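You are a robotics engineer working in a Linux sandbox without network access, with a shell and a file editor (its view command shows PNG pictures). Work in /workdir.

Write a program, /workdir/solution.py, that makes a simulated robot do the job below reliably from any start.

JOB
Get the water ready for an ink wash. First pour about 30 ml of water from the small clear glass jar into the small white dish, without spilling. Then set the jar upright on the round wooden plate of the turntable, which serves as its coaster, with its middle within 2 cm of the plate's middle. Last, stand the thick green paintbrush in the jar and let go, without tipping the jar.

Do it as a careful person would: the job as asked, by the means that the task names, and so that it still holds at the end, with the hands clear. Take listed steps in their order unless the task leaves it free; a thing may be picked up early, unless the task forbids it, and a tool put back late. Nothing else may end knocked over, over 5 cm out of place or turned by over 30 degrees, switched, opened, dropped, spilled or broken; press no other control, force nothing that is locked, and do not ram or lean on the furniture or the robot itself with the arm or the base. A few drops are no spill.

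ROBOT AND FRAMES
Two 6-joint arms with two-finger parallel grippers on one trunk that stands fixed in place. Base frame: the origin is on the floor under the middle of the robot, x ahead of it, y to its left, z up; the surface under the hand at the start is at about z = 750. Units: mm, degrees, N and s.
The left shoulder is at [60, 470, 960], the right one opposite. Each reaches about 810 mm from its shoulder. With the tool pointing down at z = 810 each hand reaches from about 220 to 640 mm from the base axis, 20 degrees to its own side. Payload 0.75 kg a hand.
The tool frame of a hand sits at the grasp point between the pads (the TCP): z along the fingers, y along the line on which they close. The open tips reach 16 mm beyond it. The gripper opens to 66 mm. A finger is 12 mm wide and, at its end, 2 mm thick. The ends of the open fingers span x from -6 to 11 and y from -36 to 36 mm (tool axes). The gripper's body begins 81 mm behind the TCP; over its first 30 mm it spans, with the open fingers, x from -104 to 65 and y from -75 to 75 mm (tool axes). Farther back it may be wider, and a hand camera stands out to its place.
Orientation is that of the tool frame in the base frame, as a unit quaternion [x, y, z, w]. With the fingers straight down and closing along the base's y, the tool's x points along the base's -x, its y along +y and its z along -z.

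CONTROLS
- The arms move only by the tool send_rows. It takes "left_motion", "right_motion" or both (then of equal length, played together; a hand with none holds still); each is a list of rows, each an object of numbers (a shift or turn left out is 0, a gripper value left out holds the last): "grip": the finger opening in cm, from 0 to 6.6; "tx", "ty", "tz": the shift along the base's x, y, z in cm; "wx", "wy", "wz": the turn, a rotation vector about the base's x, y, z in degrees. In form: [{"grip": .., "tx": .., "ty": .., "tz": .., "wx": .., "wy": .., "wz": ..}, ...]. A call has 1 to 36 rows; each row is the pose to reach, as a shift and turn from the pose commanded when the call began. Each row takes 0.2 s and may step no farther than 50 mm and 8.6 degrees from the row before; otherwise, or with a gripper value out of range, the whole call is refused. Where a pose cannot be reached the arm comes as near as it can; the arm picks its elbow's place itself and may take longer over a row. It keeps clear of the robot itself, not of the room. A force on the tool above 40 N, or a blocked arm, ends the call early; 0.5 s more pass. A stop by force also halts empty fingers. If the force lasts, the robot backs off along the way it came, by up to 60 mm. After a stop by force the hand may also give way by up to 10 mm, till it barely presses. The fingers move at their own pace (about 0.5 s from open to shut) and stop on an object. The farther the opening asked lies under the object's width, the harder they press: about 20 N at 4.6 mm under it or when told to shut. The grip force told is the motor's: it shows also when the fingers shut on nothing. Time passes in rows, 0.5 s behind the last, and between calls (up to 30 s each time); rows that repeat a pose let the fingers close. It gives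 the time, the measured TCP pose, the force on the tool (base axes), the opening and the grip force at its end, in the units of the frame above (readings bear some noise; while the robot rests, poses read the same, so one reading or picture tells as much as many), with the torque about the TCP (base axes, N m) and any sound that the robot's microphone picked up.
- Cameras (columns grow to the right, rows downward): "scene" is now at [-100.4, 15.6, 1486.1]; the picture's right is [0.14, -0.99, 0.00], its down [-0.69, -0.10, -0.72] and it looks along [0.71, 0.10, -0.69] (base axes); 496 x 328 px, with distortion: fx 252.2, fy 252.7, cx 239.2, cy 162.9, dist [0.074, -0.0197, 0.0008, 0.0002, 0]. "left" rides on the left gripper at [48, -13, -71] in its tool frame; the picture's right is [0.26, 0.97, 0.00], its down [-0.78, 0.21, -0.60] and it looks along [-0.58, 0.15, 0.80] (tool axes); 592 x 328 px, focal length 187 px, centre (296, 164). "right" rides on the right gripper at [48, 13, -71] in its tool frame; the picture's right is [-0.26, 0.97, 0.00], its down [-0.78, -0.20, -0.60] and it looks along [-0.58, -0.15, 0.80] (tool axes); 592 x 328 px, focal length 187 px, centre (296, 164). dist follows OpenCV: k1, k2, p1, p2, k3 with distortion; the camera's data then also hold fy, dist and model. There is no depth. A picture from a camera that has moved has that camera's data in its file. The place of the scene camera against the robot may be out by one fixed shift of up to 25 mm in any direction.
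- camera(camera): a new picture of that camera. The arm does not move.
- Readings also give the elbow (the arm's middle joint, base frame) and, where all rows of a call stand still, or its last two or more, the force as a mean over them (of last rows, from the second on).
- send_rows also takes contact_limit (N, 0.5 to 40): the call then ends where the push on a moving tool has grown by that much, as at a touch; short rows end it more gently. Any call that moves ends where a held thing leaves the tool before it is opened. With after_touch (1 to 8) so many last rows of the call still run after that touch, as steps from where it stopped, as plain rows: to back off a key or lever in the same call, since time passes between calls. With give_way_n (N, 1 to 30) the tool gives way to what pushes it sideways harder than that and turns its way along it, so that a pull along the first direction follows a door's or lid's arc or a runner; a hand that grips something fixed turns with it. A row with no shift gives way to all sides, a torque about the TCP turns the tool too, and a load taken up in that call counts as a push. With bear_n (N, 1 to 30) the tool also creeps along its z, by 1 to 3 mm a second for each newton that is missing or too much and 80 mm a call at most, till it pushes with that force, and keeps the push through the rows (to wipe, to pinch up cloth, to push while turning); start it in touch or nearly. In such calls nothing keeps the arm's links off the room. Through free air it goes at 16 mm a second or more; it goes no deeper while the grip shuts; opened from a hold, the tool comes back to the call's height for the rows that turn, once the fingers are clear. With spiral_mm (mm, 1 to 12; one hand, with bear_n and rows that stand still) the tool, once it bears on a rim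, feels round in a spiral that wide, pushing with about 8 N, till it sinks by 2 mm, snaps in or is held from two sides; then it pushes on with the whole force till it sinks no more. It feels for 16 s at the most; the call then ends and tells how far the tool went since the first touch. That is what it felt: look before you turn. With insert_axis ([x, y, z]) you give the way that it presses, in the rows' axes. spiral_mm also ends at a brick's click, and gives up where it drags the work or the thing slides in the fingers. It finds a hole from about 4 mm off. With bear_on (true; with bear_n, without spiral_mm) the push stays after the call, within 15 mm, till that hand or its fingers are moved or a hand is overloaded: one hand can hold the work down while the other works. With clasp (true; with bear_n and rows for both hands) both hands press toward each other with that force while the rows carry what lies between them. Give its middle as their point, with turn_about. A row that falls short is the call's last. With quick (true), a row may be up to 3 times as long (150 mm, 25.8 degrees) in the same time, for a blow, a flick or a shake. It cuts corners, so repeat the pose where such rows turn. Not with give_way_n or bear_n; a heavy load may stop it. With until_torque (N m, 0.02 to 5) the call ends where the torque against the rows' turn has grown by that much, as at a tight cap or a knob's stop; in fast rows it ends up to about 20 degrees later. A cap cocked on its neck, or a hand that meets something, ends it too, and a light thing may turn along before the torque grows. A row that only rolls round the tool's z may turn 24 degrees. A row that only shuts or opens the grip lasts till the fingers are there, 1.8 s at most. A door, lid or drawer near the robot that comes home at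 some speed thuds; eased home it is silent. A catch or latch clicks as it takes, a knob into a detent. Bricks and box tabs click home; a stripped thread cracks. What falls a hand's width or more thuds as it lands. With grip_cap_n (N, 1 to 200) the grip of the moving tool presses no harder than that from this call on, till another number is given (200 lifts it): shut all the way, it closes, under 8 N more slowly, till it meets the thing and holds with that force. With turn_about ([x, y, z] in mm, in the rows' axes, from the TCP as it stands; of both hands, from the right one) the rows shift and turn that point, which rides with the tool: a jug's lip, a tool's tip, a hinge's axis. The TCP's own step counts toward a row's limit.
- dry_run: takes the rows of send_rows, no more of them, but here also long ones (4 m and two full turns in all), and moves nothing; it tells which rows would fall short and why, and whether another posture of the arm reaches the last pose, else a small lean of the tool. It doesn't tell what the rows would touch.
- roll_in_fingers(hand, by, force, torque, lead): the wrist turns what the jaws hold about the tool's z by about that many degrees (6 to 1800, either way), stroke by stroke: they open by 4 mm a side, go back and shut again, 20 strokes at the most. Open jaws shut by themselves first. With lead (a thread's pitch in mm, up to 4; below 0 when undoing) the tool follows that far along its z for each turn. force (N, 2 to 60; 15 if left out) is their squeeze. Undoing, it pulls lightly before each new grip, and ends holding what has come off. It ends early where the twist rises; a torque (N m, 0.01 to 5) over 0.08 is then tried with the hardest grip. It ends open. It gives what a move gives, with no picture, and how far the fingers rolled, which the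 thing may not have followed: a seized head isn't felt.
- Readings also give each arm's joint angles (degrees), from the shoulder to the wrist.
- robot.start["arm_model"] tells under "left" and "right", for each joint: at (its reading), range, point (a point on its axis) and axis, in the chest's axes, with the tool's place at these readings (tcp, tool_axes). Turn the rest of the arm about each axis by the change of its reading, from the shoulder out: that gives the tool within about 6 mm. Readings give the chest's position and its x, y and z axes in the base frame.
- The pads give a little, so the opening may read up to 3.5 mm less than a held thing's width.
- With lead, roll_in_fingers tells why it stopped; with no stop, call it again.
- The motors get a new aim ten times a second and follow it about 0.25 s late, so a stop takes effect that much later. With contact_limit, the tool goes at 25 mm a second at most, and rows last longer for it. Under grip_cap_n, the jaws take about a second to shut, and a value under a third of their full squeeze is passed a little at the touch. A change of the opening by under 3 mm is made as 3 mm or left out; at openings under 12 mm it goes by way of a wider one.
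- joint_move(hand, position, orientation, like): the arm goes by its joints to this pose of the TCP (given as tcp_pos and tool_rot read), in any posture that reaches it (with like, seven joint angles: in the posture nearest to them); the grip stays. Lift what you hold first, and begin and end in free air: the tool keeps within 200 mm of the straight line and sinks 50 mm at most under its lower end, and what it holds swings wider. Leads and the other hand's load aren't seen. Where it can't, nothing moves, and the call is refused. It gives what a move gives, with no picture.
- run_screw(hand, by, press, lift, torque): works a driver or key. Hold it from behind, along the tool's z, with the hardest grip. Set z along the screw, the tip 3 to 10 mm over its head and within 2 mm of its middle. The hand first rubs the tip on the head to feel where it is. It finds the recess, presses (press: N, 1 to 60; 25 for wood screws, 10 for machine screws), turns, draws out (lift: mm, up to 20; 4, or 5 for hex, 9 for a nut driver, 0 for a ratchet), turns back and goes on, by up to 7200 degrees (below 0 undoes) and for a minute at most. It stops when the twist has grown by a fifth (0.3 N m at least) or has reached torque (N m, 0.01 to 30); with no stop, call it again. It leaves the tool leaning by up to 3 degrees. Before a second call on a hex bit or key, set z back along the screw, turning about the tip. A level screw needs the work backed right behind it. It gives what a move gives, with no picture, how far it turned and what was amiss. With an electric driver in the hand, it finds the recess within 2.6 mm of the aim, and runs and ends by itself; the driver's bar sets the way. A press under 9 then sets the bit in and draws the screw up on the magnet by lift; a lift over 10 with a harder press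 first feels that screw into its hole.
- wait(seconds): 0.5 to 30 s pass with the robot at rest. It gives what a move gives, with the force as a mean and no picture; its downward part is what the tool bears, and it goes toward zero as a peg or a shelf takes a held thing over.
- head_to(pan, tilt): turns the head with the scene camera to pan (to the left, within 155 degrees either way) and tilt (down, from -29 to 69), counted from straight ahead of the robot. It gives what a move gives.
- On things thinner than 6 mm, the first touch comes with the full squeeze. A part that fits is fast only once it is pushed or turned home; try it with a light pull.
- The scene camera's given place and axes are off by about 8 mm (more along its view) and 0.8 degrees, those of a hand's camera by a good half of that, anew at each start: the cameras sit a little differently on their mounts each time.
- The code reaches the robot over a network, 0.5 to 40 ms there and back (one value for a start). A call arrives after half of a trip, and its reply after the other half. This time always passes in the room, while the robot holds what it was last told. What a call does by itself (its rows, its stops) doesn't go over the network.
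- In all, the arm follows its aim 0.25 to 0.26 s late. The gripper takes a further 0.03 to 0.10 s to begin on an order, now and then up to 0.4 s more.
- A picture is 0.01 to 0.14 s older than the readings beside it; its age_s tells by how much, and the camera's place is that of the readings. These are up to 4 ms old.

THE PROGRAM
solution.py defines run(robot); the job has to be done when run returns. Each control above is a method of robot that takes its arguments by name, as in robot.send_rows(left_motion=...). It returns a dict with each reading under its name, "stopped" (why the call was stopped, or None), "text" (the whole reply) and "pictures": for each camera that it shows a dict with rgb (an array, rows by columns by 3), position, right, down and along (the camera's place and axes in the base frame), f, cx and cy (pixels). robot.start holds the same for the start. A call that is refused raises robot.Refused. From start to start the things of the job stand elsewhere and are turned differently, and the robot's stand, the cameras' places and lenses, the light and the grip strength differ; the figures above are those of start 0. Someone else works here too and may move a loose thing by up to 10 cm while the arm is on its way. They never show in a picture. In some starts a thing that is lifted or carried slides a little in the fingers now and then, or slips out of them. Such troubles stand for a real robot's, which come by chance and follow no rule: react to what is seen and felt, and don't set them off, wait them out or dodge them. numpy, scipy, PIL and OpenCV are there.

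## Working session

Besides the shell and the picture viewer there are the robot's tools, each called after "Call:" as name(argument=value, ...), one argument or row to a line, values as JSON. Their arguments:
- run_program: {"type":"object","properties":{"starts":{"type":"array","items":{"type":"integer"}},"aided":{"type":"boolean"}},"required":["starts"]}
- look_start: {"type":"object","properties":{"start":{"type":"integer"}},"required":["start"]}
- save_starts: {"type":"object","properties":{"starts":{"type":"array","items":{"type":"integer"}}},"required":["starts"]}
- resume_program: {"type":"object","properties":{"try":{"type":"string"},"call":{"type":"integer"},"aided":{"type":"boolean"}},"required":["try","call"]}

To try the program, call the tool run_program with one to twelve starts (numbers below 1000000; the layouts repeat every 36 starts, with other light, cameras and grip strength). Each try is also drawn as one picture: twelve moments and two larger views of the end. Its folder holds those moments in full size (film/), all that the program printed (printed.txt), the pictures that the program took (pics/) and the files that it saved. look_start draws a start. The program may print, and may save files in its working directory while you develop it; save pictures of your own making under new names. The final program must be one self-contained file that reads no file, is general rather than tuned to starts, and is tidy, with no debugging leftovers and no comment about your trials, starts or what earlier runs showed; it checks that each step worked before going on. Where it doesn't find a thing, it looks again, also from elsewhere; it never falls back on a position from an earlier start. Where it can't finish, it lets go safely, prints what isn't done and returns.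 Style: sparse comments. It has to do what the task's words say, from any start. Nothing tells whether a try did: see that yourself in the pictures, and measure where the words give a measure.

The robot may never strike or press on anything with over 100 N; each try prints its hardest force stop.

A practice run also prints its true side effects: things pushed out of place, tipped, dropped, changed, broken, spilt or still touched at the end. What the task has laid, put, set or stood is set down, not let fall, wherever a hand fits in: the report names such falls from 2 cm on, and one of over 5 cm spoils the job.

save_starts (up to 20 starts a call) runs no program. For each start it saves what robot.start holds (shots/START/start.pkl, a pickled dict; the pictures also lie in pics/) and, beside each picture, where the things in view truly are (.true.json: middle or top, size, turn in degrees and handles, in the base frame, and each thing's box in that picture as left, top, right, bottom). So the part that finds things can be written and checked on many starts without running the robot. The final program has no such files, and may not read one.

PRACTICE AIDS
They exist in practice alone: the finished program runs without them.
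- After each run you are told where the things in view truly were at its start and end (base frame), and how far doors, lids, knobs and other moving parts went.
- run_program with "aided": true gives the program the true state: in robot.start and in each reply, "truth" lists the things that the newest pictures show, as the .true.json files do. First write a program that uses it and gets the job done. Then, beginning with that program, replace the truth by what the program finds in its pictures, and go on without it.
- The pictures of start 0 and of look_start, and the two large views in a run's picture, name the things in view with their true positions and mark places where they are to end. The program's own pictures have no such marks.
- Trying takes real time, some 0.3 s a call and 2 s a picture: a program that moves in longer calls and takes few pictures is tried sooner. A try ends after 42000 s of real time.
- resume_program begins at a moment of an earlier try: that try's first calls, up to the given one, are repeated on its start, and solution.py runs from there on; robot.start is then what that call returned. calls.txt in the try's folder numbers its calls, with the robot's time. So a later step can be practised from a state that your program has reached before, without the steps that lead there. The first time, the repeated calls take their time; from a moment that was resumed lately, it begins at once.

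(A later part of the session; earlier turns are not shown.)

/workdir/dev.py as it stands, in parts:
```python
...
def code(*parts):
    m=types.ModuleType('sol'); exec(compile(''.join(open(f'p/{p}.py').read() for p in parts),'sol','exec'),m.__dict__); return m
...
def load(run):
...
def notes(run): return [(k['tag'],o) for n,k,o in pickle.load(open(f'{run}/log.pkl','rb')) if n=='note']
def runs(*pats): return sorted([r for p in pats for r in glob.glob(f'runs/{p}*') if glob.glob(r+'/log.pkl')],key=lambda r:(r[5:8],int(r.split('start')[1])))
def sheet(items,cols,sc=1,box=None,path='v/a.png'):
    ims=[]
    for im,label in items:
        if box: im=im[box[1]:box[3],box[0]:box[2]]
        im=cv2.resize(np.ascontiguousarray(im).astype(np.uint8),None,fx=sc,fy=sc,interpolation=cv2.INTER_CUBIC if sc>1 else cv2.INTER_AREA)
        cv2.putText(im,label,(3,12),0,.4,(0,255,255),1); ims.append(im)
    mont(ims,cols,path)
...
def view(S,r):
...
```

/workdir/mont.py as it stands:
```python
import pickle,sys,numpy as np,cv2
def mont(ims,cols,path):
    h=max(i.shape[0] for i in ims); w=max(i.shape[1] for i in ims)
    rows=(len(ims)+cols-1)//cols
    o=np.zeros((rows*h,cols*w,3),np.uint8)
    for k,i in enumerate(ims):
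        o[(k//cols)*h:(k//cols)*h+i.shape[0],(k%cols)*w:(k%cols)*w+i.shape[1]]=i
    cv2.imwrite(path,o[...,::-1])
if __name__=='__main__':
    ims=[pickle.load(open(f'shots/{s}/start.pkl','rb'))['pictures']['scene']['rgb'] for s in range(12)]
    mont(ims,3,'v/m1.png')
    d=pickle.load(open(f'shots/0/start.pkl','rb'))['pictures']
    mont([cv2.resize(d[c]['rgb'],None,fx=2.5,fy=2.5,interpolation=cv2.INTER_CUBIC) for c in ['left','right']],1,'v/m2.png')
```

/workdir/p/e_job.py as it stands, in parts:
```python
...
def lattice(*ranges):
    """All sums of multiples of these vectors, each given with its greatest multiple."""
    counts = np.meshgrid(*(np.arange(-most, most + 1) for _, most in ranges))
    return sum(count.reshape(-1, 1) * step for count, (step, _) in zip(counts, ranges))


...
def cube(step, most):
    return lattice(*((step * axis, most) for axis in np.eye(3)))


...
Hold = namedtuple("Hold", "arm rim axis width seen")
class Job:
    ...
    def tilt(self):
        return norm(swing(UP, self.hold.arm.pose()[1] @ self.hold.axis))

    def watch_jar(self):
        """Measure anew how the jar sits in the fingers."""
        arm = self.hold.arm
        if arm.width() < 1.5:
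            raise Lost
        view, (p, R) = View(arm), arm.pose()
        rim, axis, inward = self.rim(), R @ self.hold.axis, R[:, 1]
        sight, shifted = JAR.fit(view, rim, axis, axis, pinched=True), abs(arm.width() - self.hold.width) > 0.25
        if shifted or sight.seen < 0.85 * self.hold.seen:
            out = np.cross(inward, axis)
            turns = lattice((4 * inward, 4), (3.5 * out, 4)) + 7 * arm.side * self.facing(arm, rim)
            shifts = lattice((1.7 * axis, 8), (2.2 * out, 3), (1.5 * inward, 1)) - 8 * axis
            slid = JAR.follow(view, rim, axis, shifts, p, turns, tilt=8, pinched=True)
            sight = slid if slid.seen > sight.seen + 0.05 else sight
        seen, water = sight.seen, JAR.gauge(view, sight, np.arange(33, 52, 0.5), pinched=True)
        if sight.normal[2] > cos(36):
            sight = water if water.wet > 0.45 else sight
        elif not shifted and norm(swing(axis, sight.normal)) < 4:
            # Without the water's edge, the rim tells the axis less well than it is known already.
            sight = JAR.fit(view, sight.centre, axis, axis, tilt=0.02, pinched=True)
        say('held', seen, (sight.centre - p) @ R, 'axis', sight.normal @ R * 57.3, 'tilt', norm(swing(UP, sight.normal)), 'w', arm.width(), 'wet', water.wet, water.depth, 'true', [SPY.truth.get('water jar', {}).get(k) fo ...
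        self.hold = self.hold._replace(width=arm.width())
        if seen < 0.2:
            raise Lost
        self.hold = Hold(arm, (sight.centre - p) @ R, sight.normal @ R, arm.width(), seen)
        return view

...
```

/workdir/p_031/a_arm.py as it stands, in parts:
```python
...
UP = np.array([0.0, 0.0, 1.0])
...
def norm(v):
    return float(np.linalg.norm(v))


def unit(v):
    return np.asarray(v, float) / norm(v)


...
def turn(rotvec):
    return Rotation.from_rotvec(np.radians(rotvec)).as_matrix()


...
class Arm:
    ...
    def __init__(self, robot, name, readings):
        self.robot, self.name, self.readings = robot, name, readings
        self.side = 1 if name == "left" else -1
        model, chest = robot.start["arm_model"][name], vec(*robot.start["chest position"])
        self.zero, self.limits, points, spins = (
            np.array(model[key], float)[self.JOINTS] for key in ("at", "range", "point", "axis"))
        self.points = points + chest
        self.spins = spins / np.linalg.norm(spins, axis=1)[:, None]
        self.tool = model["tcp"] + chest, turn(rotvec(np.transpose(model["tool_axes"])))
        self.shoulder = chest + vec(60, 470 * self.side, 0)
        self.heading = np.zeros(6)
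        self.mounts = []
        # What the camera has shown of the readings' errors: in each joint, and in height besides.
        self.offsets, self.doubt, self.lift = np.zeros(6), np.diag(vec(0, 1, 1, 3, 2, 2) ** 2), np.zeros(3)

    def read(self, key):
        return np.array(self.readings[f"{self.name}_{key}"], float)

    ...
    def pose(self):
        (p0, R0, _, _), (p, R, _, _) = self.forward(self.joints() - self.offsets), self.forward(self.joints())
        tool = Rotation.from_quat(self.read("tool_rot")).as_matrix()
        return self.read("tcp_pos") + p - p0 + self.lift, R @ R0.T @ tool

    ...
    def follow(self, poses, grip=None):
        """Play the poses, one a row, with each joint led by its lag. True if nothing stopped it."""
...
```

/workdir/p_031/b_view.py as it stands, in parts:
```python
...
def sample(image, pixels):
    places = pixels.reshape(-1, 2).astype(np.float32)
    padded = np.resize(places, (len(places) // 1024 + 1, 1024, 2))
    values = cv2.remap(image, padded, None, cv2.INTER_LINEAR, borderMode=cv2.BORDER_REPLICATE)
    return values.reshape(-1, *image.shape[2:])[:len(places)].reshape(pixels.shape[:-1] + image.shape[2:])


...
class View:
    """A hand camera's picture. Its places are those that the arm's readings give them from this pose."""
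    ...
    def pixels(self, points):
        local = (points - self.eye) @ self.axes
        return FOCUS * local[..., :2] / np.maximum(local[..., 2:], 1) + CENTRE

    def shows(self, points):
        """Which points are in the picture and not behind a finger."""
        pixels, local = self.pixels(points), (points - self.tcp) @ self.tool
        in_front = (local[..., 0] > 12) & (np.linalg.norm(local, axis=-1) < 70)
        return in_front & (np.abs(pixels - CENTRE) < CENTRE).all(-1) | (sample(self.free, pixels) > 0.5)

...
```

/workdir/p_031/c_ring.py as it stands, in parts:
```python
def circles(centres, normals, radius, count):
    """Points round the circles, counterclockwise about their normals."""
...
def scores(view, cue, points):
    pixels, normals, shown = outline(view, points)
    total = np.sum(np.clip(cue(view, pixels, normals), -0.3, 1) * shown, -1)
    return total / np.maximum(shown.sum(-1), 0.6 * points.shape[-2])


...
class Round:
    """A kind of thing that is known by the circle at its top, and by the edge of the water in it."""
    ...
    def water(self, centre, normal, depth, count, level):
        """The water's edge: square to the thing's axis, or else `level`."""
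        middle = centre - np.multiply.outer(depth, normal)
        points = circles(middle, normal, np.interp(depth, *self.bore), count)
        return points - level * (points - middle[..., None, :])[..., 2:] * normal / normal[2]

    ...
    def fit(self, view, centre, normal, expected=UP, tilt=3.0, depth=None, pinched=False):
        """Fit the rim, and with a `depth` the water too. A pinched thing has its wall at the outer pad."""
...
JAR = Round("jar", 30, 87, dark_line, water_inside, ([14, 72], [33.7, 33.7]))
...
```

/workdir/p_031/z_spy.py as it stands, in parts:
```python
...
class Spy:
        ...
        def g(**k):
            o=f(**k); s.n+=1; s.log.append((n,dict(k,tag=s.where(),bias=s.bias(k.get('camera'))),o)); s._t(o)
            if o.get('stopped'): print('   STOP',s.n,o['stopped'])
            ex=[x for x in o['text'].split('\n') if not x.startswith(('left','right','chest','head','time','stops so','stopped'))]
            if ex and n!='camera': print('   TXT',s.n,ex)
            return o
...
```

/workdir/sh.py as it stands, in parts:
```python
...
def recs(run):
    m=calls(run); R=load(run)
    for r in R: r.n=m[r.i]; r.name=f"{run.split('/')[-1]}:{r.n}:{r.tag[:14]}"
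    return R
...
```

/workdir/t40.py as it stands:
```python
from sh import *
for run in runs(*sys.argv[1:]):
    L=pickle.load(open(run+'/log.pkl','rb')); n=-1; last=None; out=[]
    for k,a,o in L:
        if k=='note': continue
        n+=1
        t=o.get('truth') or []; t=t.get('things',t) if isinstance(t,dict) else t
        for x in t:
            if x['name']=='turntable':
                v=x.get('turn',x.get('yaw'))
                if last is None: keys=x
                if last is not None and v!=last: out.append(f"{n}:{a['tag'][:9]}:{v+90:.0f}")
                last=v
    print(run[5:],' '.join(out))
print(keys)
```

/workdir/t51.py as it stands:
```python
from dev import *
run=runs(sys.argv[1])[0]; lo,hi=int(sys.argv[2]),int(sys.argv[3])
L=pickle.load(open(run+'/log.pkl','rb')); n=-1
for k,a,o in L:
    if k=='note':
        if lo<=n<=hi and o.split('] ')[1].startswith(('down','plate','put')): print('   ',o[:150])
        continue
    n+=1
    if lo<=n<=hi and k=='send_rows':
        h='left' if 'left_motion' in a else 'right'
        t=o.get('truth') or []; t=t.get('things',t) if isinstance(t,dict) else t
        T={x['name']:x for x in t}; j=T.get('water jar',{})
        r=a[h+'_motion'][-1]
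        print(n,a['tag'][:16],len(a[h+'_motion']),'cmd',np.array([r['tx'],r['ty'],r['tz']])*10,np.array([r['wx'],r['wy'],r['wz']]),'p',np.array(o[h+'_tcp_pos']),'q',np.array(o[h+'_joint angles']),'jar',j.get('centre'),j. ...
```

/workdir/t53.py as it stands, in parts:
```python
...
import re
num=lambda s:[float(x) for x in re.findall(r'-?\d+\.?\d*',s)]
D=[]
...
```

```bash
cd /workdir && cat sh.py dev.py; python3 t40.py 032_start303 032_start300| cut -c1-400; python3 t51.py 032_start303 74 92
```

```text
from dev import *
# sh.py run cols scale callnumbers...
def calls(run):
    L=pickle.load(open(f'{run}/log.pkl','rb')); m={}; n=-1
    for i,(k,_,_) in enumerate(L):
        if k!='note': n+=1
        m[i]=n
    return m
def recs(run):
    m=calls(run); R=load(run)
    for r in R: r.n=m[r.i]; r.name=f"{run.split('/')[-1]}:{r.n}:{r.tag[:14]}"
    return R
if __name__=='__main__':
    run=runs(sys.argv[1])[0]; want=list(map(int,sys.argv[4:]))
    sheet([(r.rgb,r.name) for r in recs(run) if r.n in want],int(sys.argv[2]),float(sys.argv[3]))
import pickle,glob,sys,types,importlib,numpy as np,cv2
from mont import mont
np.set_printoptions(precision=1,suppress=True,linewidth=220)
def code(*parts):
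    m=types.ModuleType('sol'); exec(compile(''.join(open(f'p/{p}.py').read() for p in parts),'sol','exec'),m.__dict__); return m
class Rec: pass
def load(run):
    L=pickle.load(open(f'{run}/log.pkl','rb')); st={}; T={}; out=[]
    start=L[0][2]
    for i,(n,k,o) in enumerate(L):
        if n=='note': continue
        st={**st,**o}
        t=o.get('truth')
        if t:
            if isinstance(t,dict): t=t.get('things',t)
            T={**T,**{x['name']:x for x in t if not(x['name']=='ink brush' and x['size'][0]<12)}}
        if n=='camera':
            r=Rec(); r.i=i; r.tag=k['tag']; r.cam=k['camera']; r.pic=o['pictures'][r.cam]; r.rgb=r.pic['rgb']; r.st=st; r.T=T; r.run=run; r.bias=k.get('bias'); r.start=start; r.name=f"{run.split('/')[-1]}:{i}:{r.tag}"; out.append(r)
    return out
def notes(run): return [(k['tag'],o) for n,k,o in pickle.load(open(f'{run}/log.pkl','rb')) if n=='note']
def runs(*pats): return sorted([r for p in pats for r in glob.glob(f'runs/{p}*') if glob.glob(r+'/log.pkl')],key=lambda r:(r[5:8],int(r.split('start')[1])))
def sheet(items,cols,sc=1,box=None,path='v/a.png'):
    ims=[]
    for im,label in items:
        if box: im=im[box[1]:box[3],box[0]:box[2]]
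        im=cv2.resize(np.ascontiguousarray(im).astype(np.uint8),None,fx=sc,fy=sc,interpolation=cv2.INTER_CUBIC if sc>1 else cv2.INTER_AREA)
        cv2.putText(im,label,(3,12),0,.4,(0,255,255),1); ims.append(im)
    mont(ims,cols,path)
def arm_of(S,r):
    rob=types.SimpleNamespace(start=r.start if 'arm_model' in r.start else pickle.load(open('shots/0/start.pkl','rb')))
    a=S.Arm(rob,r.cam,dict(r.st)); a.picture=lambda:r.rgb
    return a
_M={}
def view(S,r):
    key=(r.run,r.cam)
    if key not in _M:
        import os
        f=f'{r.run}/mount_{r.cam}.npy'
        if not os.path.exists(f):
            rs=[x for x in load(r.run) if x.cam==r.cam and x.st[r.cam+'_gripper_width']>27][:7]
            np.save(f,np.median([S.View(arm_of(S,x)).arm.mounts[0] for x in rs],0))
        _M[key]=np.load(f)
    a=arm_of(S,r); a.mounts=[_M[key]]*7
    if r.bias is not None and r.bias[0].shape==(6,): a.offsets,a.lift=r.bias
    return S.View(a)
032_start300 92:touch_dow:1 93:touch_dow:6 94:touch_dow:8 95:release<s:11
032_start303 81:go<carry:3 83:watch_jar:12 84:go<touch_:-28 85:go<touch_:-33 86:go<touch_:-32 87:touch_dow:-30 88:touch_dow:-39 89:touch_dow:-49
{'name': 'turntable', 'top': [470.0, -150.0, 795.0], 'size': [156.0, 156.0], 'yaw': -90.0}
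75 go<take_jar 3 cmd [ 0.9  3.3 40.8] [ 1.7 -1.   0.3] p [440.7  30.6 844.5] q [52.8 45.4  0.  65.6 -0.5 41.1 39.8] jar [448.0, 5.0, 803.0] 3 -2.0 -90.0
76 go<take_jar 2 cmd [0.2 0.9 6.5] [0. 0. 0.] p [441.3  31.  849.5] q [52.8 45.1  0.  65.  -0.4 42.  39.8] jar [448.0, 5.0, 808.0] 3 -2.0 -90.0
78 go<carry 4 cmd [-2.1 -1.1 47.8] [-0.5  0.1  0.9] p [441.2  33.4 897.8] q [52.8 42.4  0.  60.4  0.3 49.7 38.7] jar [449.0, 7.0, 856.0] 3 -2.0 -90.0
79 go<carry 6 cmd [  8.9 -83.4  -9.3] [-1.1  0.1 -6.4] p [450.6 -47.5 901. ] q [47.6 30.7  0.  80.5 -1.7 41.6 40.4] jar [456.0, -74.0, 861.0] 4 -7.0 -90.0
80 go<carry 6 cmd [ 12.  -75.4  -5.3] [ 0.8  0.6 -7.2] p [ 463.5 -121.8  905.3] q [41.  22.5  0.  93.9 -0.6 35.5 40.8] jar [468.0, -132.0, 846.0] 16 -12.0 -90.0
81 go<carry 1 cmd [ -1.1  -4.4 -31.8] [-3.   1.7  0.4] p [ 465.6 -121.9  903.8] q [41.  22.7  0.  94.  -1.9 34.6 40.8] jar [470.0, -133.0, 845.0] 15 -11.0 -87.0
    [83] plate 0.54 [-0.9  1.4 -0.2] [ -3.1 -12.4  42.4]
84 go<touch_down 6 cmd [3.9 3.  0.3] [-9.9  4.   1.2] p [ 464.9 -121.6  895. ] q [42.9 28.2  0.  83.9 -7.5 50.  42.8] jar [467.0, -145.0, 841.0] 4 -11.0 -118.0
85 go<touch_down 1 cmd [ 2.  -4.8 18.9] [ 1.9 -1.2 -0.2] p [ 467.1 -125.9  895.1] q [42.2 27.9  0.  84.1 -7.1 50.2 42.3] jar [469.0, -149.0, 841.0] 5 -11.0 -123.0
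86 go<touch_down 1 cmd [-1.5  4.   2.3] [ 0.4 -0.5  0.5] p [ 466.9 -126.   895.3] q [42.2 27.7  0.  84.5 -6.9 49.8 41.9] jar [469.0, -149.0, 841.0] 5 -11.0 -122.0
87 touch_down<set_d 3 cmd [ -1.3  -3.  -27. ] [-1.9  1.6 -0.3] p [ 466.1 -123.4  893.9] q [42.5 27.9  0.  84.6 -7.  49.1 42.4] jar [469.0, -147.0, 841.0] 4 -11.0 -120.0
88 touch_down<set_d 3 cmd [-0.  -0.1 -4. ] [-0. -0. -0.] p [ 466.6 -122.9  891.8] q [42.5 28.   0.  84.9 -7.2 48.5 42.5] jar [469.0, -149.0, 840.0] 3 -11.0 -129.0
89 touch_down<set_d 3 cmd [-0.  -0.1 -4. ] [-0. -0. -0.] p [ 468.9 -124.1  891.2] q [42.3 28.   0.  85.2 -7.5 47.7 42.4] jar [472.0, -151.0, 840.0] 3 -11.0 -139.0
    [89] down [1.2 0.  4.8] 6.44
    [89] put [[472.0, -151.0, 840.0], 3]
90 release<set_down 3 cmd [0. 0. 0.] [0. 0. 0.] p [ 467.  -126.8  878.9] q [42.3 29.2  0.  85.5 -7.7 47.7 42.9] jar [472.0, -153.0, 839.0] 0 -11.0 -139.0
91 release<set_down 7 cmd [-18.9  -2.6  95. ] [ 2.4 -2.   0.5] p [ 447.4 -130.2  951.4] q [43.4 20.9  0.  84.5 -6.6 56.4 42.1] jar [472.0, -153.0, 839.0] 0 -11.0 -139.0
92 jar_offset<place 6 cmd [-39.5 -67.6  85. ] [-6.1  0.5 30.3] p [ 409.1 -195.  1040.8] q [37.   6.4  0.  87.1  2.9 71.4  1.5] jar [472.0, -153.0, 839.0] 0 -11.0 -139.0
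```

```bash
cd /workdir && rm -f v/a.png; python3 sh.py 032_start303 2 1.6 25 27 29 33 35 37
```

```text
(no output)
```

View /workdir/v/a.png

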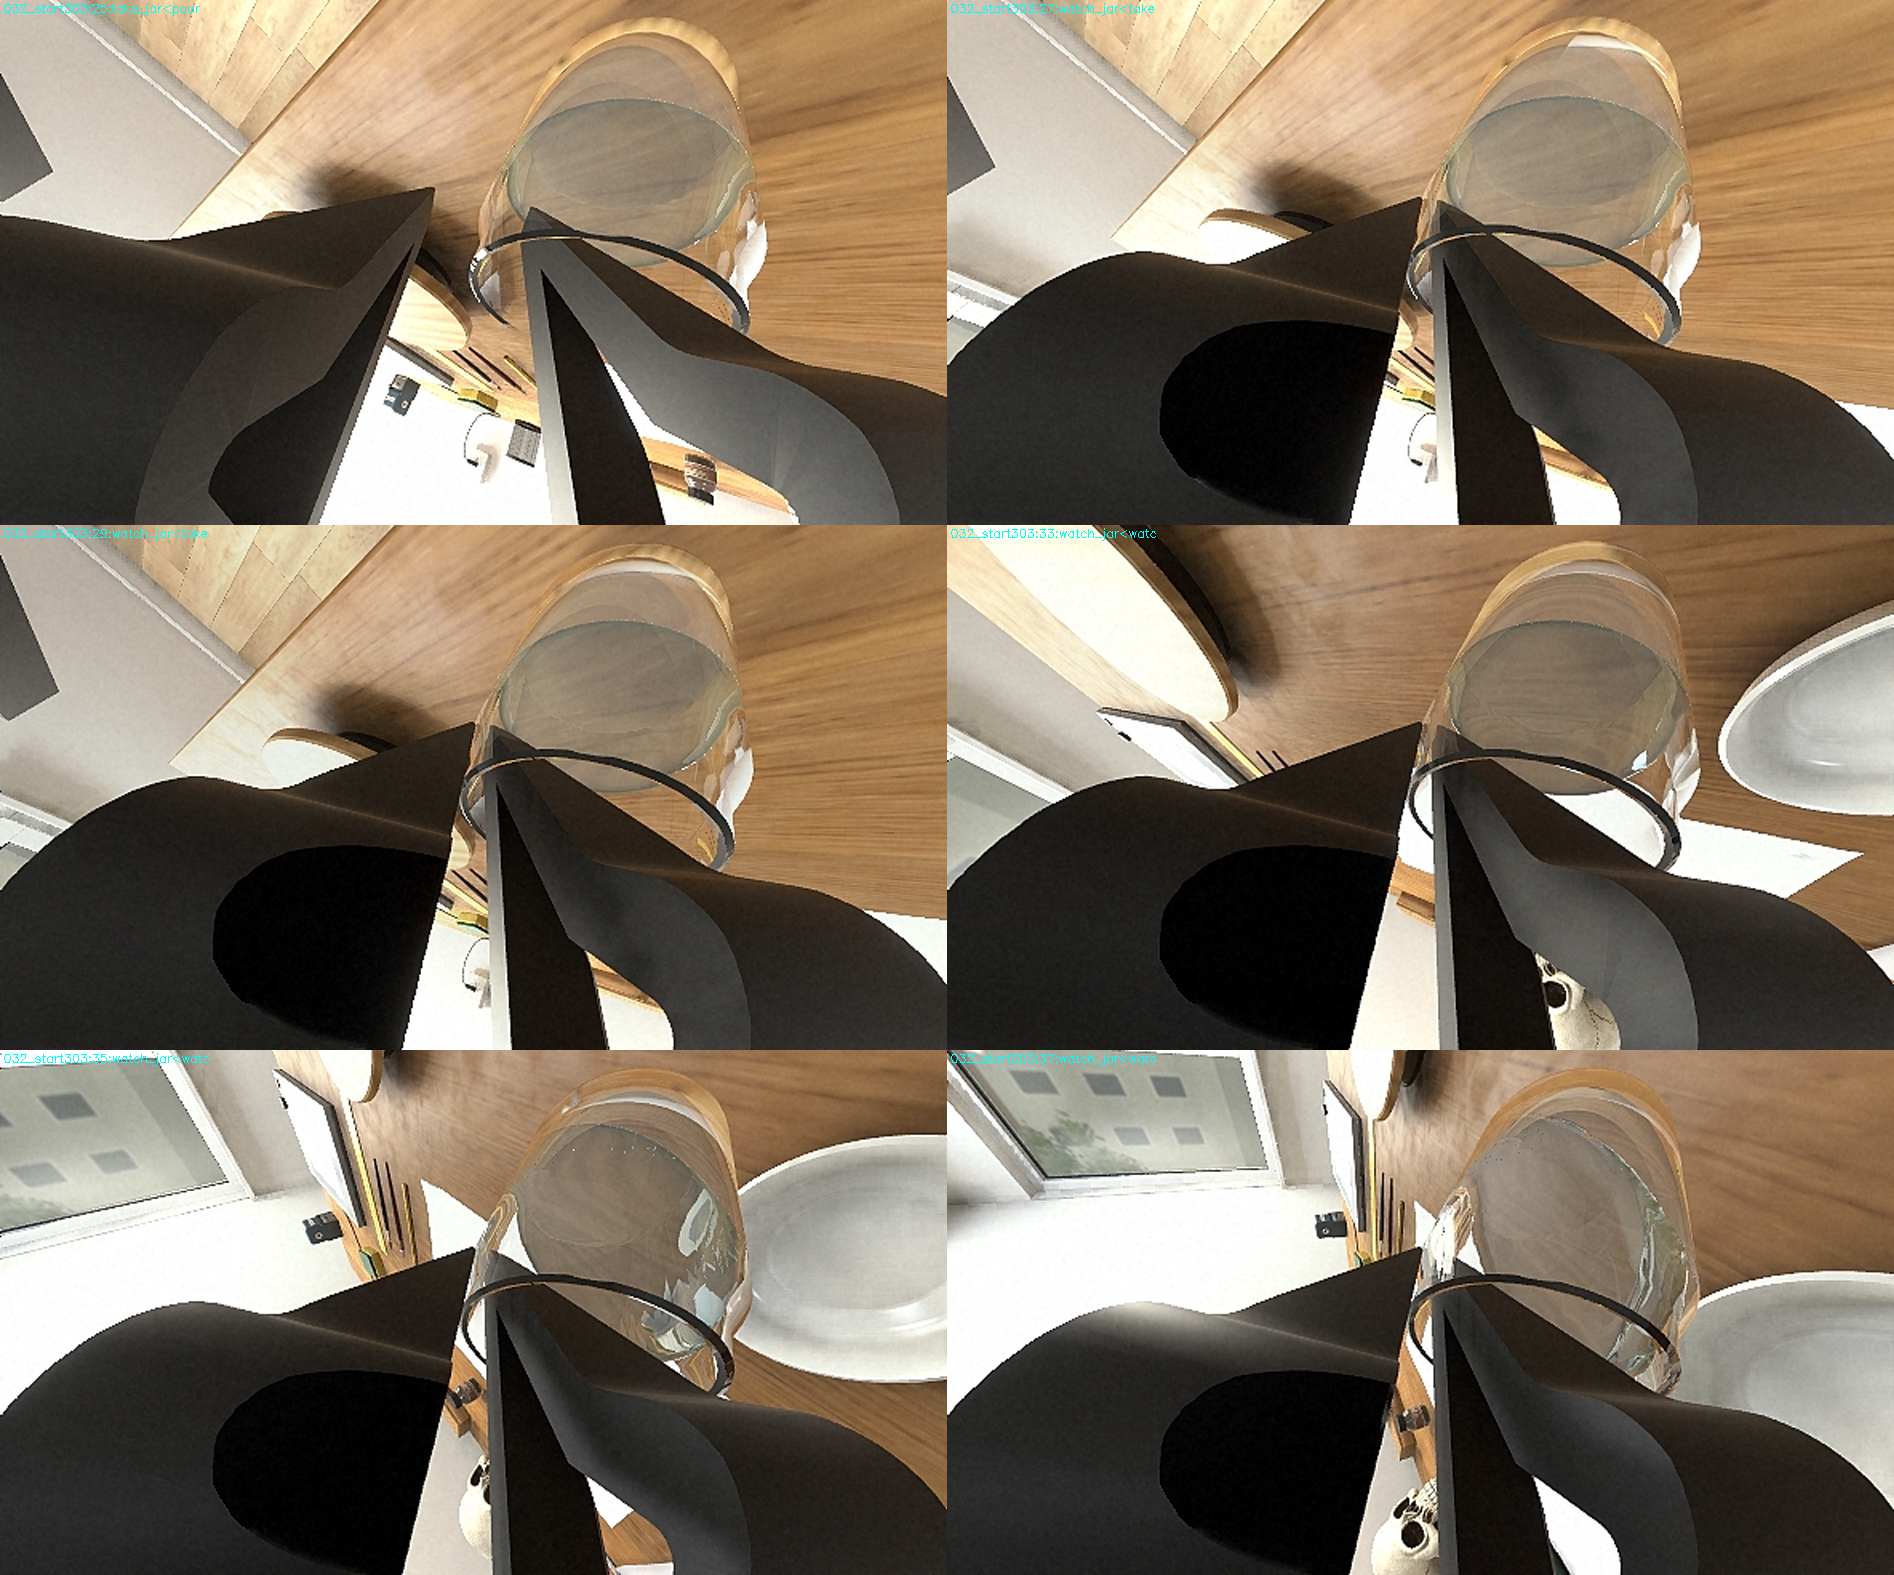

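```bash
cd /workdir && cat > rp.py <<'E'
from sh import *
import re,os
num=lambda s:[float(x) for x in re.findall(r'-?\d+\.?\d*',s)]
def collect():
    S=code('a_arm','b_view','c_ring','d_brush'); out=[]
    for run in runs(*['%03d'%i for i in range(17,60)]):
        N=[o for k,o in notes(run) if k=='say']
        rd=[o for o in N if '] ready' in o]; g=[o for o in N if 'GAUGE' in o]
        if not rd or not g: continue
        v=num(rd[0]); n1=int(v[0])
        if v[6]!=30 or int(run.split('start')[1])%36==27: continue
        n0=[int(num(o)[0]) for o in N if '] in ' in o and num(o)[0]<n1][-1]
        held=[num(o) for o in N if '] held' in o and n0<num(o)[0]<=n1]
        R=[r for r in recs(run) if n0<=r.n<=n1]
        V=[]
        for r in R:
            w=view(S,r); V.append(dict(n=r.n,rgb=r.rgb,st={k:v for k,v in r.st.items() if k not in('pictures','truth','text')},bias=r.bias,mount=w.arm.mounts[0],true=r.T.get('water jar',{}).get('tilt')))
        over=v[4]-np.degrees(np.arctan2(v[5]+30/3.57,28.3))
        out.append(dict(run=run[5:].replace('_start',':'),V=V,start={k:R[0].start[k] for k in('arm_model','chest position')},got=num(g[0])[-1],wetd=num(g[0])[1],depth=v[5],over=over,used=np.array(held[-1][5:8])/57.3,held=held,est=v[1],true=v[2]))
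    pickle.dump(out,open('v/rp.pkl','wb')); print(len(out))
def mkview(S,d,v):
    a=S.Arm(types.SimpleNamespace(start=d['start']),'left',dict(v['st'])); a.picture=lambda:v['rgb']; a.mounts=[v['mount']]*7; a.offsets,a.lift=v['bias']
    return a
if __name__=='__main__': collect()
E
time python3 rp.py
```

```text
82
real	0m37.226s
user	0m28.643s
sys	0m6.710s
```

```bash
cd /workdir && cat > t56.py <<'E'
from rp import *
from multiprocessing import Pool
D=pickle.load(open('v/rp.pkl','rb'))
def one(i):
    d=D[i]
    S=code('a_arm','b_view','c_ring','d_brush','e_job'); S.say=lambda*a:log.append(a); S.SPY=types.SimpleNamespace(truth={})
    if len(sys.argv)>1: exec(open(sys.argv[1]).read(),S.__dict__)
    log=[]
    J=S.Job.__new__(S.Job); J.depth=d['depth']
    a=mkview(S,d,d['V'][0]); p,R=a.pose()
    s=S.JAR.follow(S.View(a),p+R@np.array(d['held'][0][2:5]),S.UP,S.cube(1.1,6),tilt=4)
    J.hold=S.Hold(a,(s.centre-p)@R,S.UP@R,0,1); ys=[-J.hold.axis[1]*57.3]; er=[]; wet=[]
    for v in d['V'][1:]:
        a=mkview(S,d,v); J.hold=J.hold._replace(arm=a); J.watch_jar(); ys.append(-J.hold.axis[1]*57.3); wet.append(log[-1][11])
    p,R=a.pose(); t=lambda ax:np.degrees(np.arccos((R@ax)[2]/np.linalg.norm(ax)))
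    dl=t(d['used'])-J.tilt()
    return d['got']+3.5*(dl+4.85-d['over']),d['true']-d['est']+dl,ys,wet,d['depth']
with Pool(2) as P: O=P.map(one,range(len(D)))
g=np.array([o[:2]+o[4:] for o in O])
for d,o in zip(D,O):
    if abs(o[0]-np.median(g[:,0]))>4 or min(o[3][:-1])<.45: print(d['run'].ljust(8),'got %.0f -> %.0f err %+.1f dep %.1f'%(d['got'],o[0],o[1],o[4]),np.array(o[2]),' '.join('%.2f'%w for w in o[3]))
print('mean',g.mean(0),'sd',g.std(0).round(2).tolist(),'range',g[:,0].min().round(),g[:,0].max().round(),'dry looks',sum(w<.45 for o in O for w in o[3][:-1]))
b=np.polyfit(g[:,2]-38.8,g[:,0],1); print('depth slope',b,'sd',(g[:,0]-np.polyval(b,g[:,2]-38.8)).std())
E
time python3 t56.py
```

```text
multiprocessing.pool.RemoteTraceback: 
"""
Traceback (most recent call last):
  File "/workdir/t56.py", line 14, in one
    a=mkview(S,d,v); J.hold=J.hold._replace(arm=a); J.watch_jar(); ys.append(-J.hold.axis[1]*57.3); wet.append(log[-1][11])
                                                    ~~~~~~~~~~~^^
  File "sol", line 738, in watch_jar
  File "sol", line 661, in facing
AttributeError: 'Job' object has no attribute 'right'
"""

The above exception was the direct cause of the following exception:

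Traceback (most recent call last):
  File "/workdir/t56.py", line 18, in <module>
    with Pool(2) as P: O=P.map(one,range(len(D)))
                         ~~~~~^^^^^^^^^^^^^^^^^^^
AttributeError: 'Job' object has no attribute 'right'

real	0m1.621s
user	0m1.805s
sys	0m0.428s
```

```bash
cd /workdir && sed -i "s/J.depth=d\['depth'\]/J.depth=d['depth']; J.right=None/" t56.py && time OMP_NUM_THREADS=1 python3 t56.py
```

```text
018:36   got 29 -> 25 err -0.2 dep 38.2 [14.5 15.6 15.5 15.5 15.6 15.6] 40.71 40.85 38.92 39.35 38.08
021:58   got 37 -> 38 err +0.9 dep 39.3 [14.7 15.6 15.8 16.3 16.4 16.4] 39.10 39.09 40.90 41.07 37.79
026:82   got 28 -> 26 err -0.4 dep 38.4 [14.9 16.6 16.4 16.3 16.3 16.3] 35.25 33.76 35.51 33.00 32.36
028:95   got 33 -> 35 err +0.6 dep 38.4 [15.  16.7 17.2 17.3 17.  18.4] 35.50 38.92 37.42 35.10 37.09
031:109  got 19 -> 25 err +0.6 dep 36.1 [14.6 14.7 13.7 13.4 13.7 13.7] 38.43 37.87 37.79 39.90 39.02
031:301  got 37 -> 34 err -0.9 dep 40.0 [14.5 16.1 17.7 16.8 16.9 16.9] 33.60 37.97 38.74 39.61 38.28
031:303  got 44 -> 42 err +2.5 dep 39.7 [14.7 20.5 17.  15.6 18.2 18.2] 42.24 40.23 39.30 37.89 38.89
032:76   got 28 -> 24 err -1.0 dep 35.8 [14.5 15.7 15.6 15.3 16.2 16.2] 34.47 33.97 34.57 32.29 31.95
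032:77   got 38 -> 38 err +1.3 dep 41.5 [14.8 18.  18.1 18.  18.1 19.7 19.7] 41.78 41.93 42.01 41.56 37.78 36.19
032:109  got 25 -> 25 err +0.8 dep 36.1 [14.8 15.1 14.  13.7 14.  14. ] 38.43 37.74 38.36 40.23 36.51
032:300  got 35 -> 39 err +1.5 dep 38.7 [15.1 16.6 17.2 16.4 18.2 18.2] 40.19 39.24 38.22 37.84 36.17
mean [30.   0.2 38.8] sd [3.08, 0.71, 1.19] range 24.0 42.0 dry looks 0
depth slope [ 1.2 30. ] sd 2.7442975342730898
real	0m50.601s
user	1m32.578s
sys	0m1.400s
```

```bash
cd /workdir && sed -i "s/log\[-1\]\[11\]/log[-1][10]/" t56.py && cat > t57.py <<'E'
from rp import *
D={d['run']:d for d in pickle.load(open('v/rp.pkl','rb'))}
S=code('a_arm','b_view','c_ring','d_brush'); items=[]
for key in sys.argv[1:]:
    d=D[key]
    for v,h in list(zip(d['V'][1:],d['held']))[1:4]:
        a=mkview(S,d,v); w=S.View(a); p,R=a.pose(); c=p+R@np.array(h[2:5]); n=S.unit(R@np.array(h[5:8]))
        im=cv2.resize(v['rgb'][:230,270:500],None,fx=3,fy=3,interpolation=cv2.INTER_CUBIC)
        for pts,col in ((S.circles(c,n,30,96),(255,0,0)),(S.JAR.water(c,n,h[11],96,True),(0,0,255)),(S.circles(c-85*n,n,34.5,96),(0,160,0))):
            for q,s in zip(w.pixels(pts),w.shows(pts)): cv2.circle(im,tuple(int(x) for x in((q-[270,0]+.5)*3)),2 if s else 1,col if s else (255,255,0),-1)
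        items.append((im,f'{key} {v["n"]} y{-h[6]:.1f} wet{h[10]:.2f} d{h[11]:.1f}'))
sheet(items,3)
E
rm -f v/a.png; python3 t57.py 032:303 032:77
```

```text
(no output)
```

View /workdir/v/a.png

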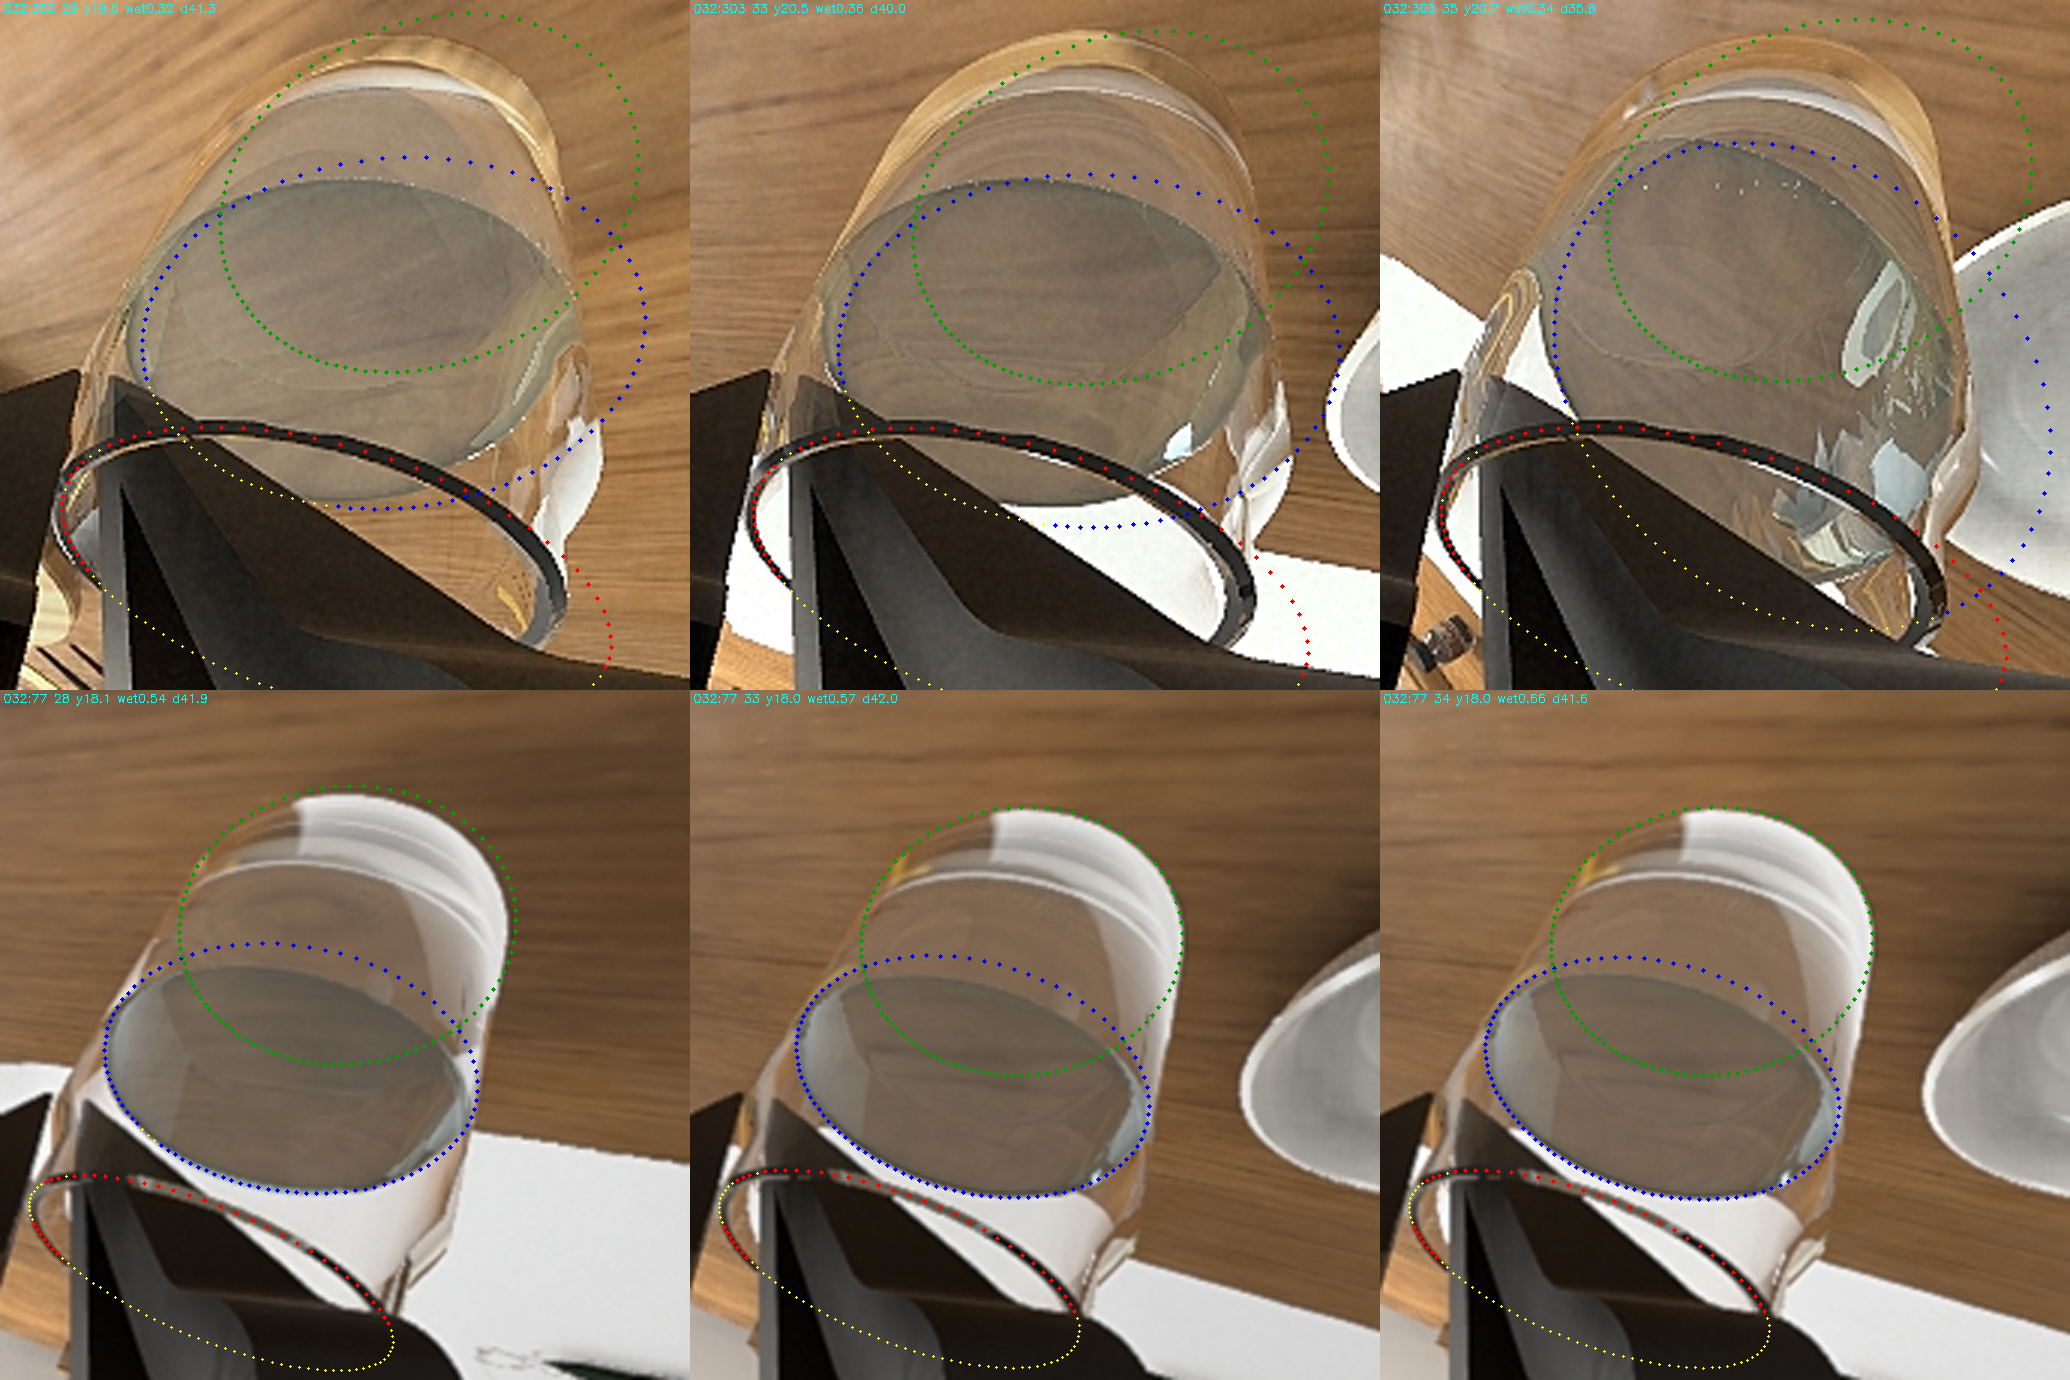

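```bash
cd /workdir && cat > vA.py <<'E'
def broad_line(view, pixels, normals):
    total=0
    for step in (3,5.5):
        beside = np.minimum(sample(view.grey, pixels + step * normals), sample(view.grey, pixels - step * normals))
        total=total+(beside - sample(view.grey, pixels)) / 0.24
    return total
JAR.cue=broad_line
E
cat > vB.py <<'E'
_g=Round.gauge
def gauge(self, view, sight, depths=None, pinched=False):
    guesses=[]
    u=unit(np.cross(sight.normal,view.tool[:,1])); 
    for R in turn(lattice((1.5*u,2),(1.5*np.cross(u,sight.normal),2))):
        n=R@sight.normal
        merit = scores(view, self.water_cue, self.water(sight.centre, n, depths, 64, pinched))
        guesses.append((merit.max(),n,depths[merit.argmax()]))
    guesses.sort(key=lambda g:-g[0])
    return max((self.fit(view, sight.centre, n, sight.normal, depth=d, pinched=pinched) for _,n,d in guesses[:3]),key=lambda s:s.wet+s.seen)
Round.gauge=gauge
E
cat vA.py vB.py > vAB.py
export OMP_NUM_THREADS=1; for v in vA vB vAB; do echo == $v; python3 t56.py $v.py; done
```

```text
== vA
018:38   got 27 -> 26 err -1.1 dep 38.9 [14.6 16.1 18.3 16.4 17.  17. ] 0.72 0.43 0.54 0.62 0.56
019:41   got 34 -> 24 err -1.5 dep 41.2 [14.9 13.5 13.9 13.7 14.2 14.2 14.2] 0.52 0.47 0.53 0.63 0.50 0.42
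019:47   got 30 -> 26 err -0.2 dep 39.1 [14.4 16.8 16.9 16.3 15.9 15.9] 0.37 0.59 0.49 0.70 0.47
019:49   got 32 -> 28 err -1.0 dep 40.6 [14.8 19.8 20.  16.5 16.9 16.9] 0.36 0.34 0.58 0.53 0.53
020:69   got 28 -> 27 err -0.0 dep 38.3 [14.6 16.6 13.7 15.3 17.6 17.6] 0.69 0.31 0.35 0.66 0.53
021:57   got 30 -> 26 err -1.2 dep 39.8 [14.7 16.8 17.  14.8 14.5 14.5] 0.39 0.41 0.64 0.64 0.59
021:58   got 37 -> 37 err +0.6 dep 39.3 [14.7 15.6 15.8 16.6 16.2 16.2] 0.54 0.54 0.69 0.58 0.47
026:82   got 28 -> 28 err +0.1 dep 38.4 [14.9 16.4 16.6 17.2 16.8 16.8] 0.24 0.29 0.30 0.47 0.40
026:85   got 36 -> 33 err +0.1 dep 40.4 [14.8 18.3 17.8 17.5 17.6 17.6] 0.35 0.53 0.53 0.73 0.50
028:91   got 29 -> 34 err +0.9 dep 39.3 [14.6 16.2 16.8 16.4 17.3 17.3] 0.60 0.59 0.59 0.49 0.52
028:94   got 30 -> 29 err +0.4 dep 39.1 [14.4 15.3 15.7 14.8 15.4 15.4] 0.63 0.43 0.52 0.51 0.48
028:97   got 33 -> 29 err +0.5 dep 39.7 [14.6 16.5 16.4 16.4 16.8 16.8 16.8] 0.39 0.33 0.62 0.72 0.58 0.48
029:89   got 34 -> 30 err +0.4 dep 38.7 [15.1 15.5 15.9 14.7 15.7 15.7] 0.49 0.43 0.59 0.76 0.59
029:100  got 28 -> 24 err -1.0 dep 38.2 [15.  15.4 15.4 15.4 14.4 14.4] 0.71 0.31 0.36 0.38 0.36
029:103  got 29 -> 29 err +0.6 dep 39.0 [14.8 16.2 17.4 16.8 17.2 17.2 17.7] 0.65 0.50 0.72 0.63 0.42 0.47
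029:104  got 32 -> 31 err +0.1 dep 39.4 [14.6 17.1 17.2 18.9 17.1 17.1] 0.52 0.48 0.32 0.63 0.48
031:109  got 19 -> 25 err +0.6 dep 36.1 [14.6 14.6 13.6 13.4 13.7 13.7] 0.65 0.68 0.62 0.61 0.50
031:300  got 39 -> 32 err -0.6 dep 38.7 [14.7 17.1 16.7 15.3 15.3 15.3] 0.43 0.56 0.62 0.70 0.45
031:301  got 37 -> 34 err -0.9 dep 40.0 [14.5 16.2 16.8 16.7 16.9 16.9] 0.50 0.46 0.59 0.69 0.46
031:303  got 44 -> 42 err +2.5 dep 39.7 [14.7 15.2 16.9 16.8 18.2 18.2] 0.54 0.61 0.67 0.53 0.36
031:307  got 29 -> 28 err -1.2 dep 39.6 [14.6 15.7 15.7 17.  16.7 16.7] 0.35 0.45 0.44 0.52 0.50
032:77   got 38 -> 41 err +2.1 dep 41.5 [14.8 18.  18.1 18.1 18.  20.4 20.4] 0.68 0.53 0.57 0.62 0.43 0.58
032:109  got 25 -> 25 err +0.9 dep 36.1 [14.8 15.1 14.  13.7 14.  14. ] 0.57 0.69 0.59 0.59 0.52
032:300  got 35 -> 34 err +0.1 dep 38.7 [15.1 16.7 16.1 16.4 16.9 16.9] 0.62 0.60 0.58 0.72 0.56
032:303  got 51 -> 36 err +1.9 dep 38.8 [14.7 19.5 18.9 15.9 16.6 16.6] 0.18 0.42 0.62 0.46 0.42
mean [29.7  0.1 38.8] sd [3.08, 0.78, 1.19] range 24.0 42.0 dry looks 28
depth slope [ 1.  29.7] sd 2.8651409509537498
== vB
018:36   got 29 -> 25 err -0.3 dep 38.2 [14.5 15.6 15.6 15.4 15.5 15.5] 0.72 0.74 0.60 0.74 0.45
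019:43   got 28 -> 24 err +0.2 dep 38.4 [14.7 15.4 15.3 15.5 15.9 15.9] 0.57 0.78 0.62 0.59 0.53
019:49   got 32 -> 27 err -1.4 dep 40.6 [14.8 17.1 18.5 16.2 16.6 16.6] 0.50 0.45 0.66 0.62 0.54
021:58   got 37 -> 38 err +0.9 dep 39.3 [14.7 15.7 15.8 15.1 16.5 16.5] 0.58 0.53 0.62 0.57 0.47
026:85   got 36 -> 33 err +0.1 dep 40.4 [14.8 17.9 17.2 17.4 17.6 17.6] 0.44 0.67 0.53 0.74 0.56
026:86   got 30 -> 33 err +1.2 dep 38.3 [14.7 16.7 16.5 16.8 16.8 17.1 17.1] 0.63 0.57 0.57 0.57 0.58 0.51
028:91   got 29 -> 34 err +1.0 dep 39.3 [14.6 16.1 17.  16.7 17.3 17.3] 0.53 0.62 0.61 0.54 0.56
028:95   got 33 -> 36 err +1.1 dep 38.4 [15.  16.9 17.1 16.6 16.8 18.8] 0.61 0.58 0.67 0.66 0.66
028:98   got 29 -> 30 err -0.2 dep 40.5 [14.7 17.5 16.1 16.8 16.3 16.3] 0.44 0.66 0.58 0.60 0.55
029:110  got 32 -> 33 err +0.3 dep 39.8 [14.9 16.5 16.5 15.9 17.1 18. ] 0.64 0.69 0.53 0.52 0.49
031:109  got 19 -> 25 err +0.6 dep 36.1 [14.6 14.7 13.7 13.3 13.7 13.7] 0.67 0.70 0.62 0.68 0.50
031:301  got 37 -> 35 err -0.8 dep 40.0 [14.5 16.1 16.4 16.8 17.  17. ] 0.58 0.54 0.57 0.68 0.52
032:85   got 33 -> 33 err -0.9 dep 40.3 [14.8 17.1 17.5 17.2 17.7 17.7] 0.43 0.54 0.64 0.72 0.56
mean [29.4  0.  38.8] sd [2.56, 0.69, 1.19] range 24.0 38.0 dry looks 4
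depth slope [ 0.8 29.4] sd 2.3862256741860817
== vAB
019:41   got 34 -> 23 err -1.6 dep 41.2 [14.9 13.3 13.7 14.  14.1 14.1 14.1] 0.58 0.51 0.56 0.67 0.54 0.46
019:43   got 28 -> 24 err -0.0 dep 38.4 [14.7 15.3 15.3 15.5 15.7 15.7] 0.52 0.83 0.62 0.54 0.51
020:75   got 33 -> 25 err +0.1 dep 36.8 [14.9 15.2 14.8 15.  14.9 14.9] 0.69 0.58 0.59 0.66 0.43
021:58   got 37 -> 37 err +0.6 dep 39.3 [14.7 15.7 15.7 15.2 16.2 16.2] 0.58 0.55 0.62 0.62 0.48
026:82   got 28 -> 25 err -0.6 dep 38.4 [14.9 16.4 16.6 16.2 16.1 16.1] 0.38 0.41 0.51 0.72 0.58
026:85   got 36 -> 33 err +0.0 dep 40.4 [14.8 18.3 17.  17.4 17.5 17.5] 0.44 0.64 0.53 0.73 0.56
028:91   got 29 -> 33 err +0.8 dep 39.3 [14.6 16.6 16.8 16.6 17.1 17.1] 0.61 0.60 0.62 0.49 0.54
028:97   got 33 -> 29 err +0.4 dep 39.7 [14.6 16.5 16.5 16.3 16.7 16.7 16.7] 0.41 0.62 0.48 0.68 0.62 0.46
029:110  got 32 -> 35 err +0.7 dep 39.8 [14.9 16.2 16.1 15.3 16.7 18.3] 0.65 0.67 0.55 0.67 0.47
031:109  got 19 -> 24 err +0.5 dep 36.1 [14.6 14.6 13.5 13.3 13.6 13.6] 0.70 0.68 0.64 0.68 0.49
031:301  got 37 -> 34 err -1.0 dep 40.0 [14.5 16.  16.3 16.7 16.8 16.8] 0.52 0.58 0.57 0.64 0.56
031:303  got 44 -> 38 err +1.4 dep 39.7 [14.7 14.8 16.5 15.9 17.1 17.1] 0.57 0.62 0.57 0.51 0.45
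mean [29.1 -0.1 38.8] sd [2.61, 0.7, 1.19] range 23.0 38.0 dry looks 4
depth slope [ 0.7 29.1] sd 2.4644931670011117
```

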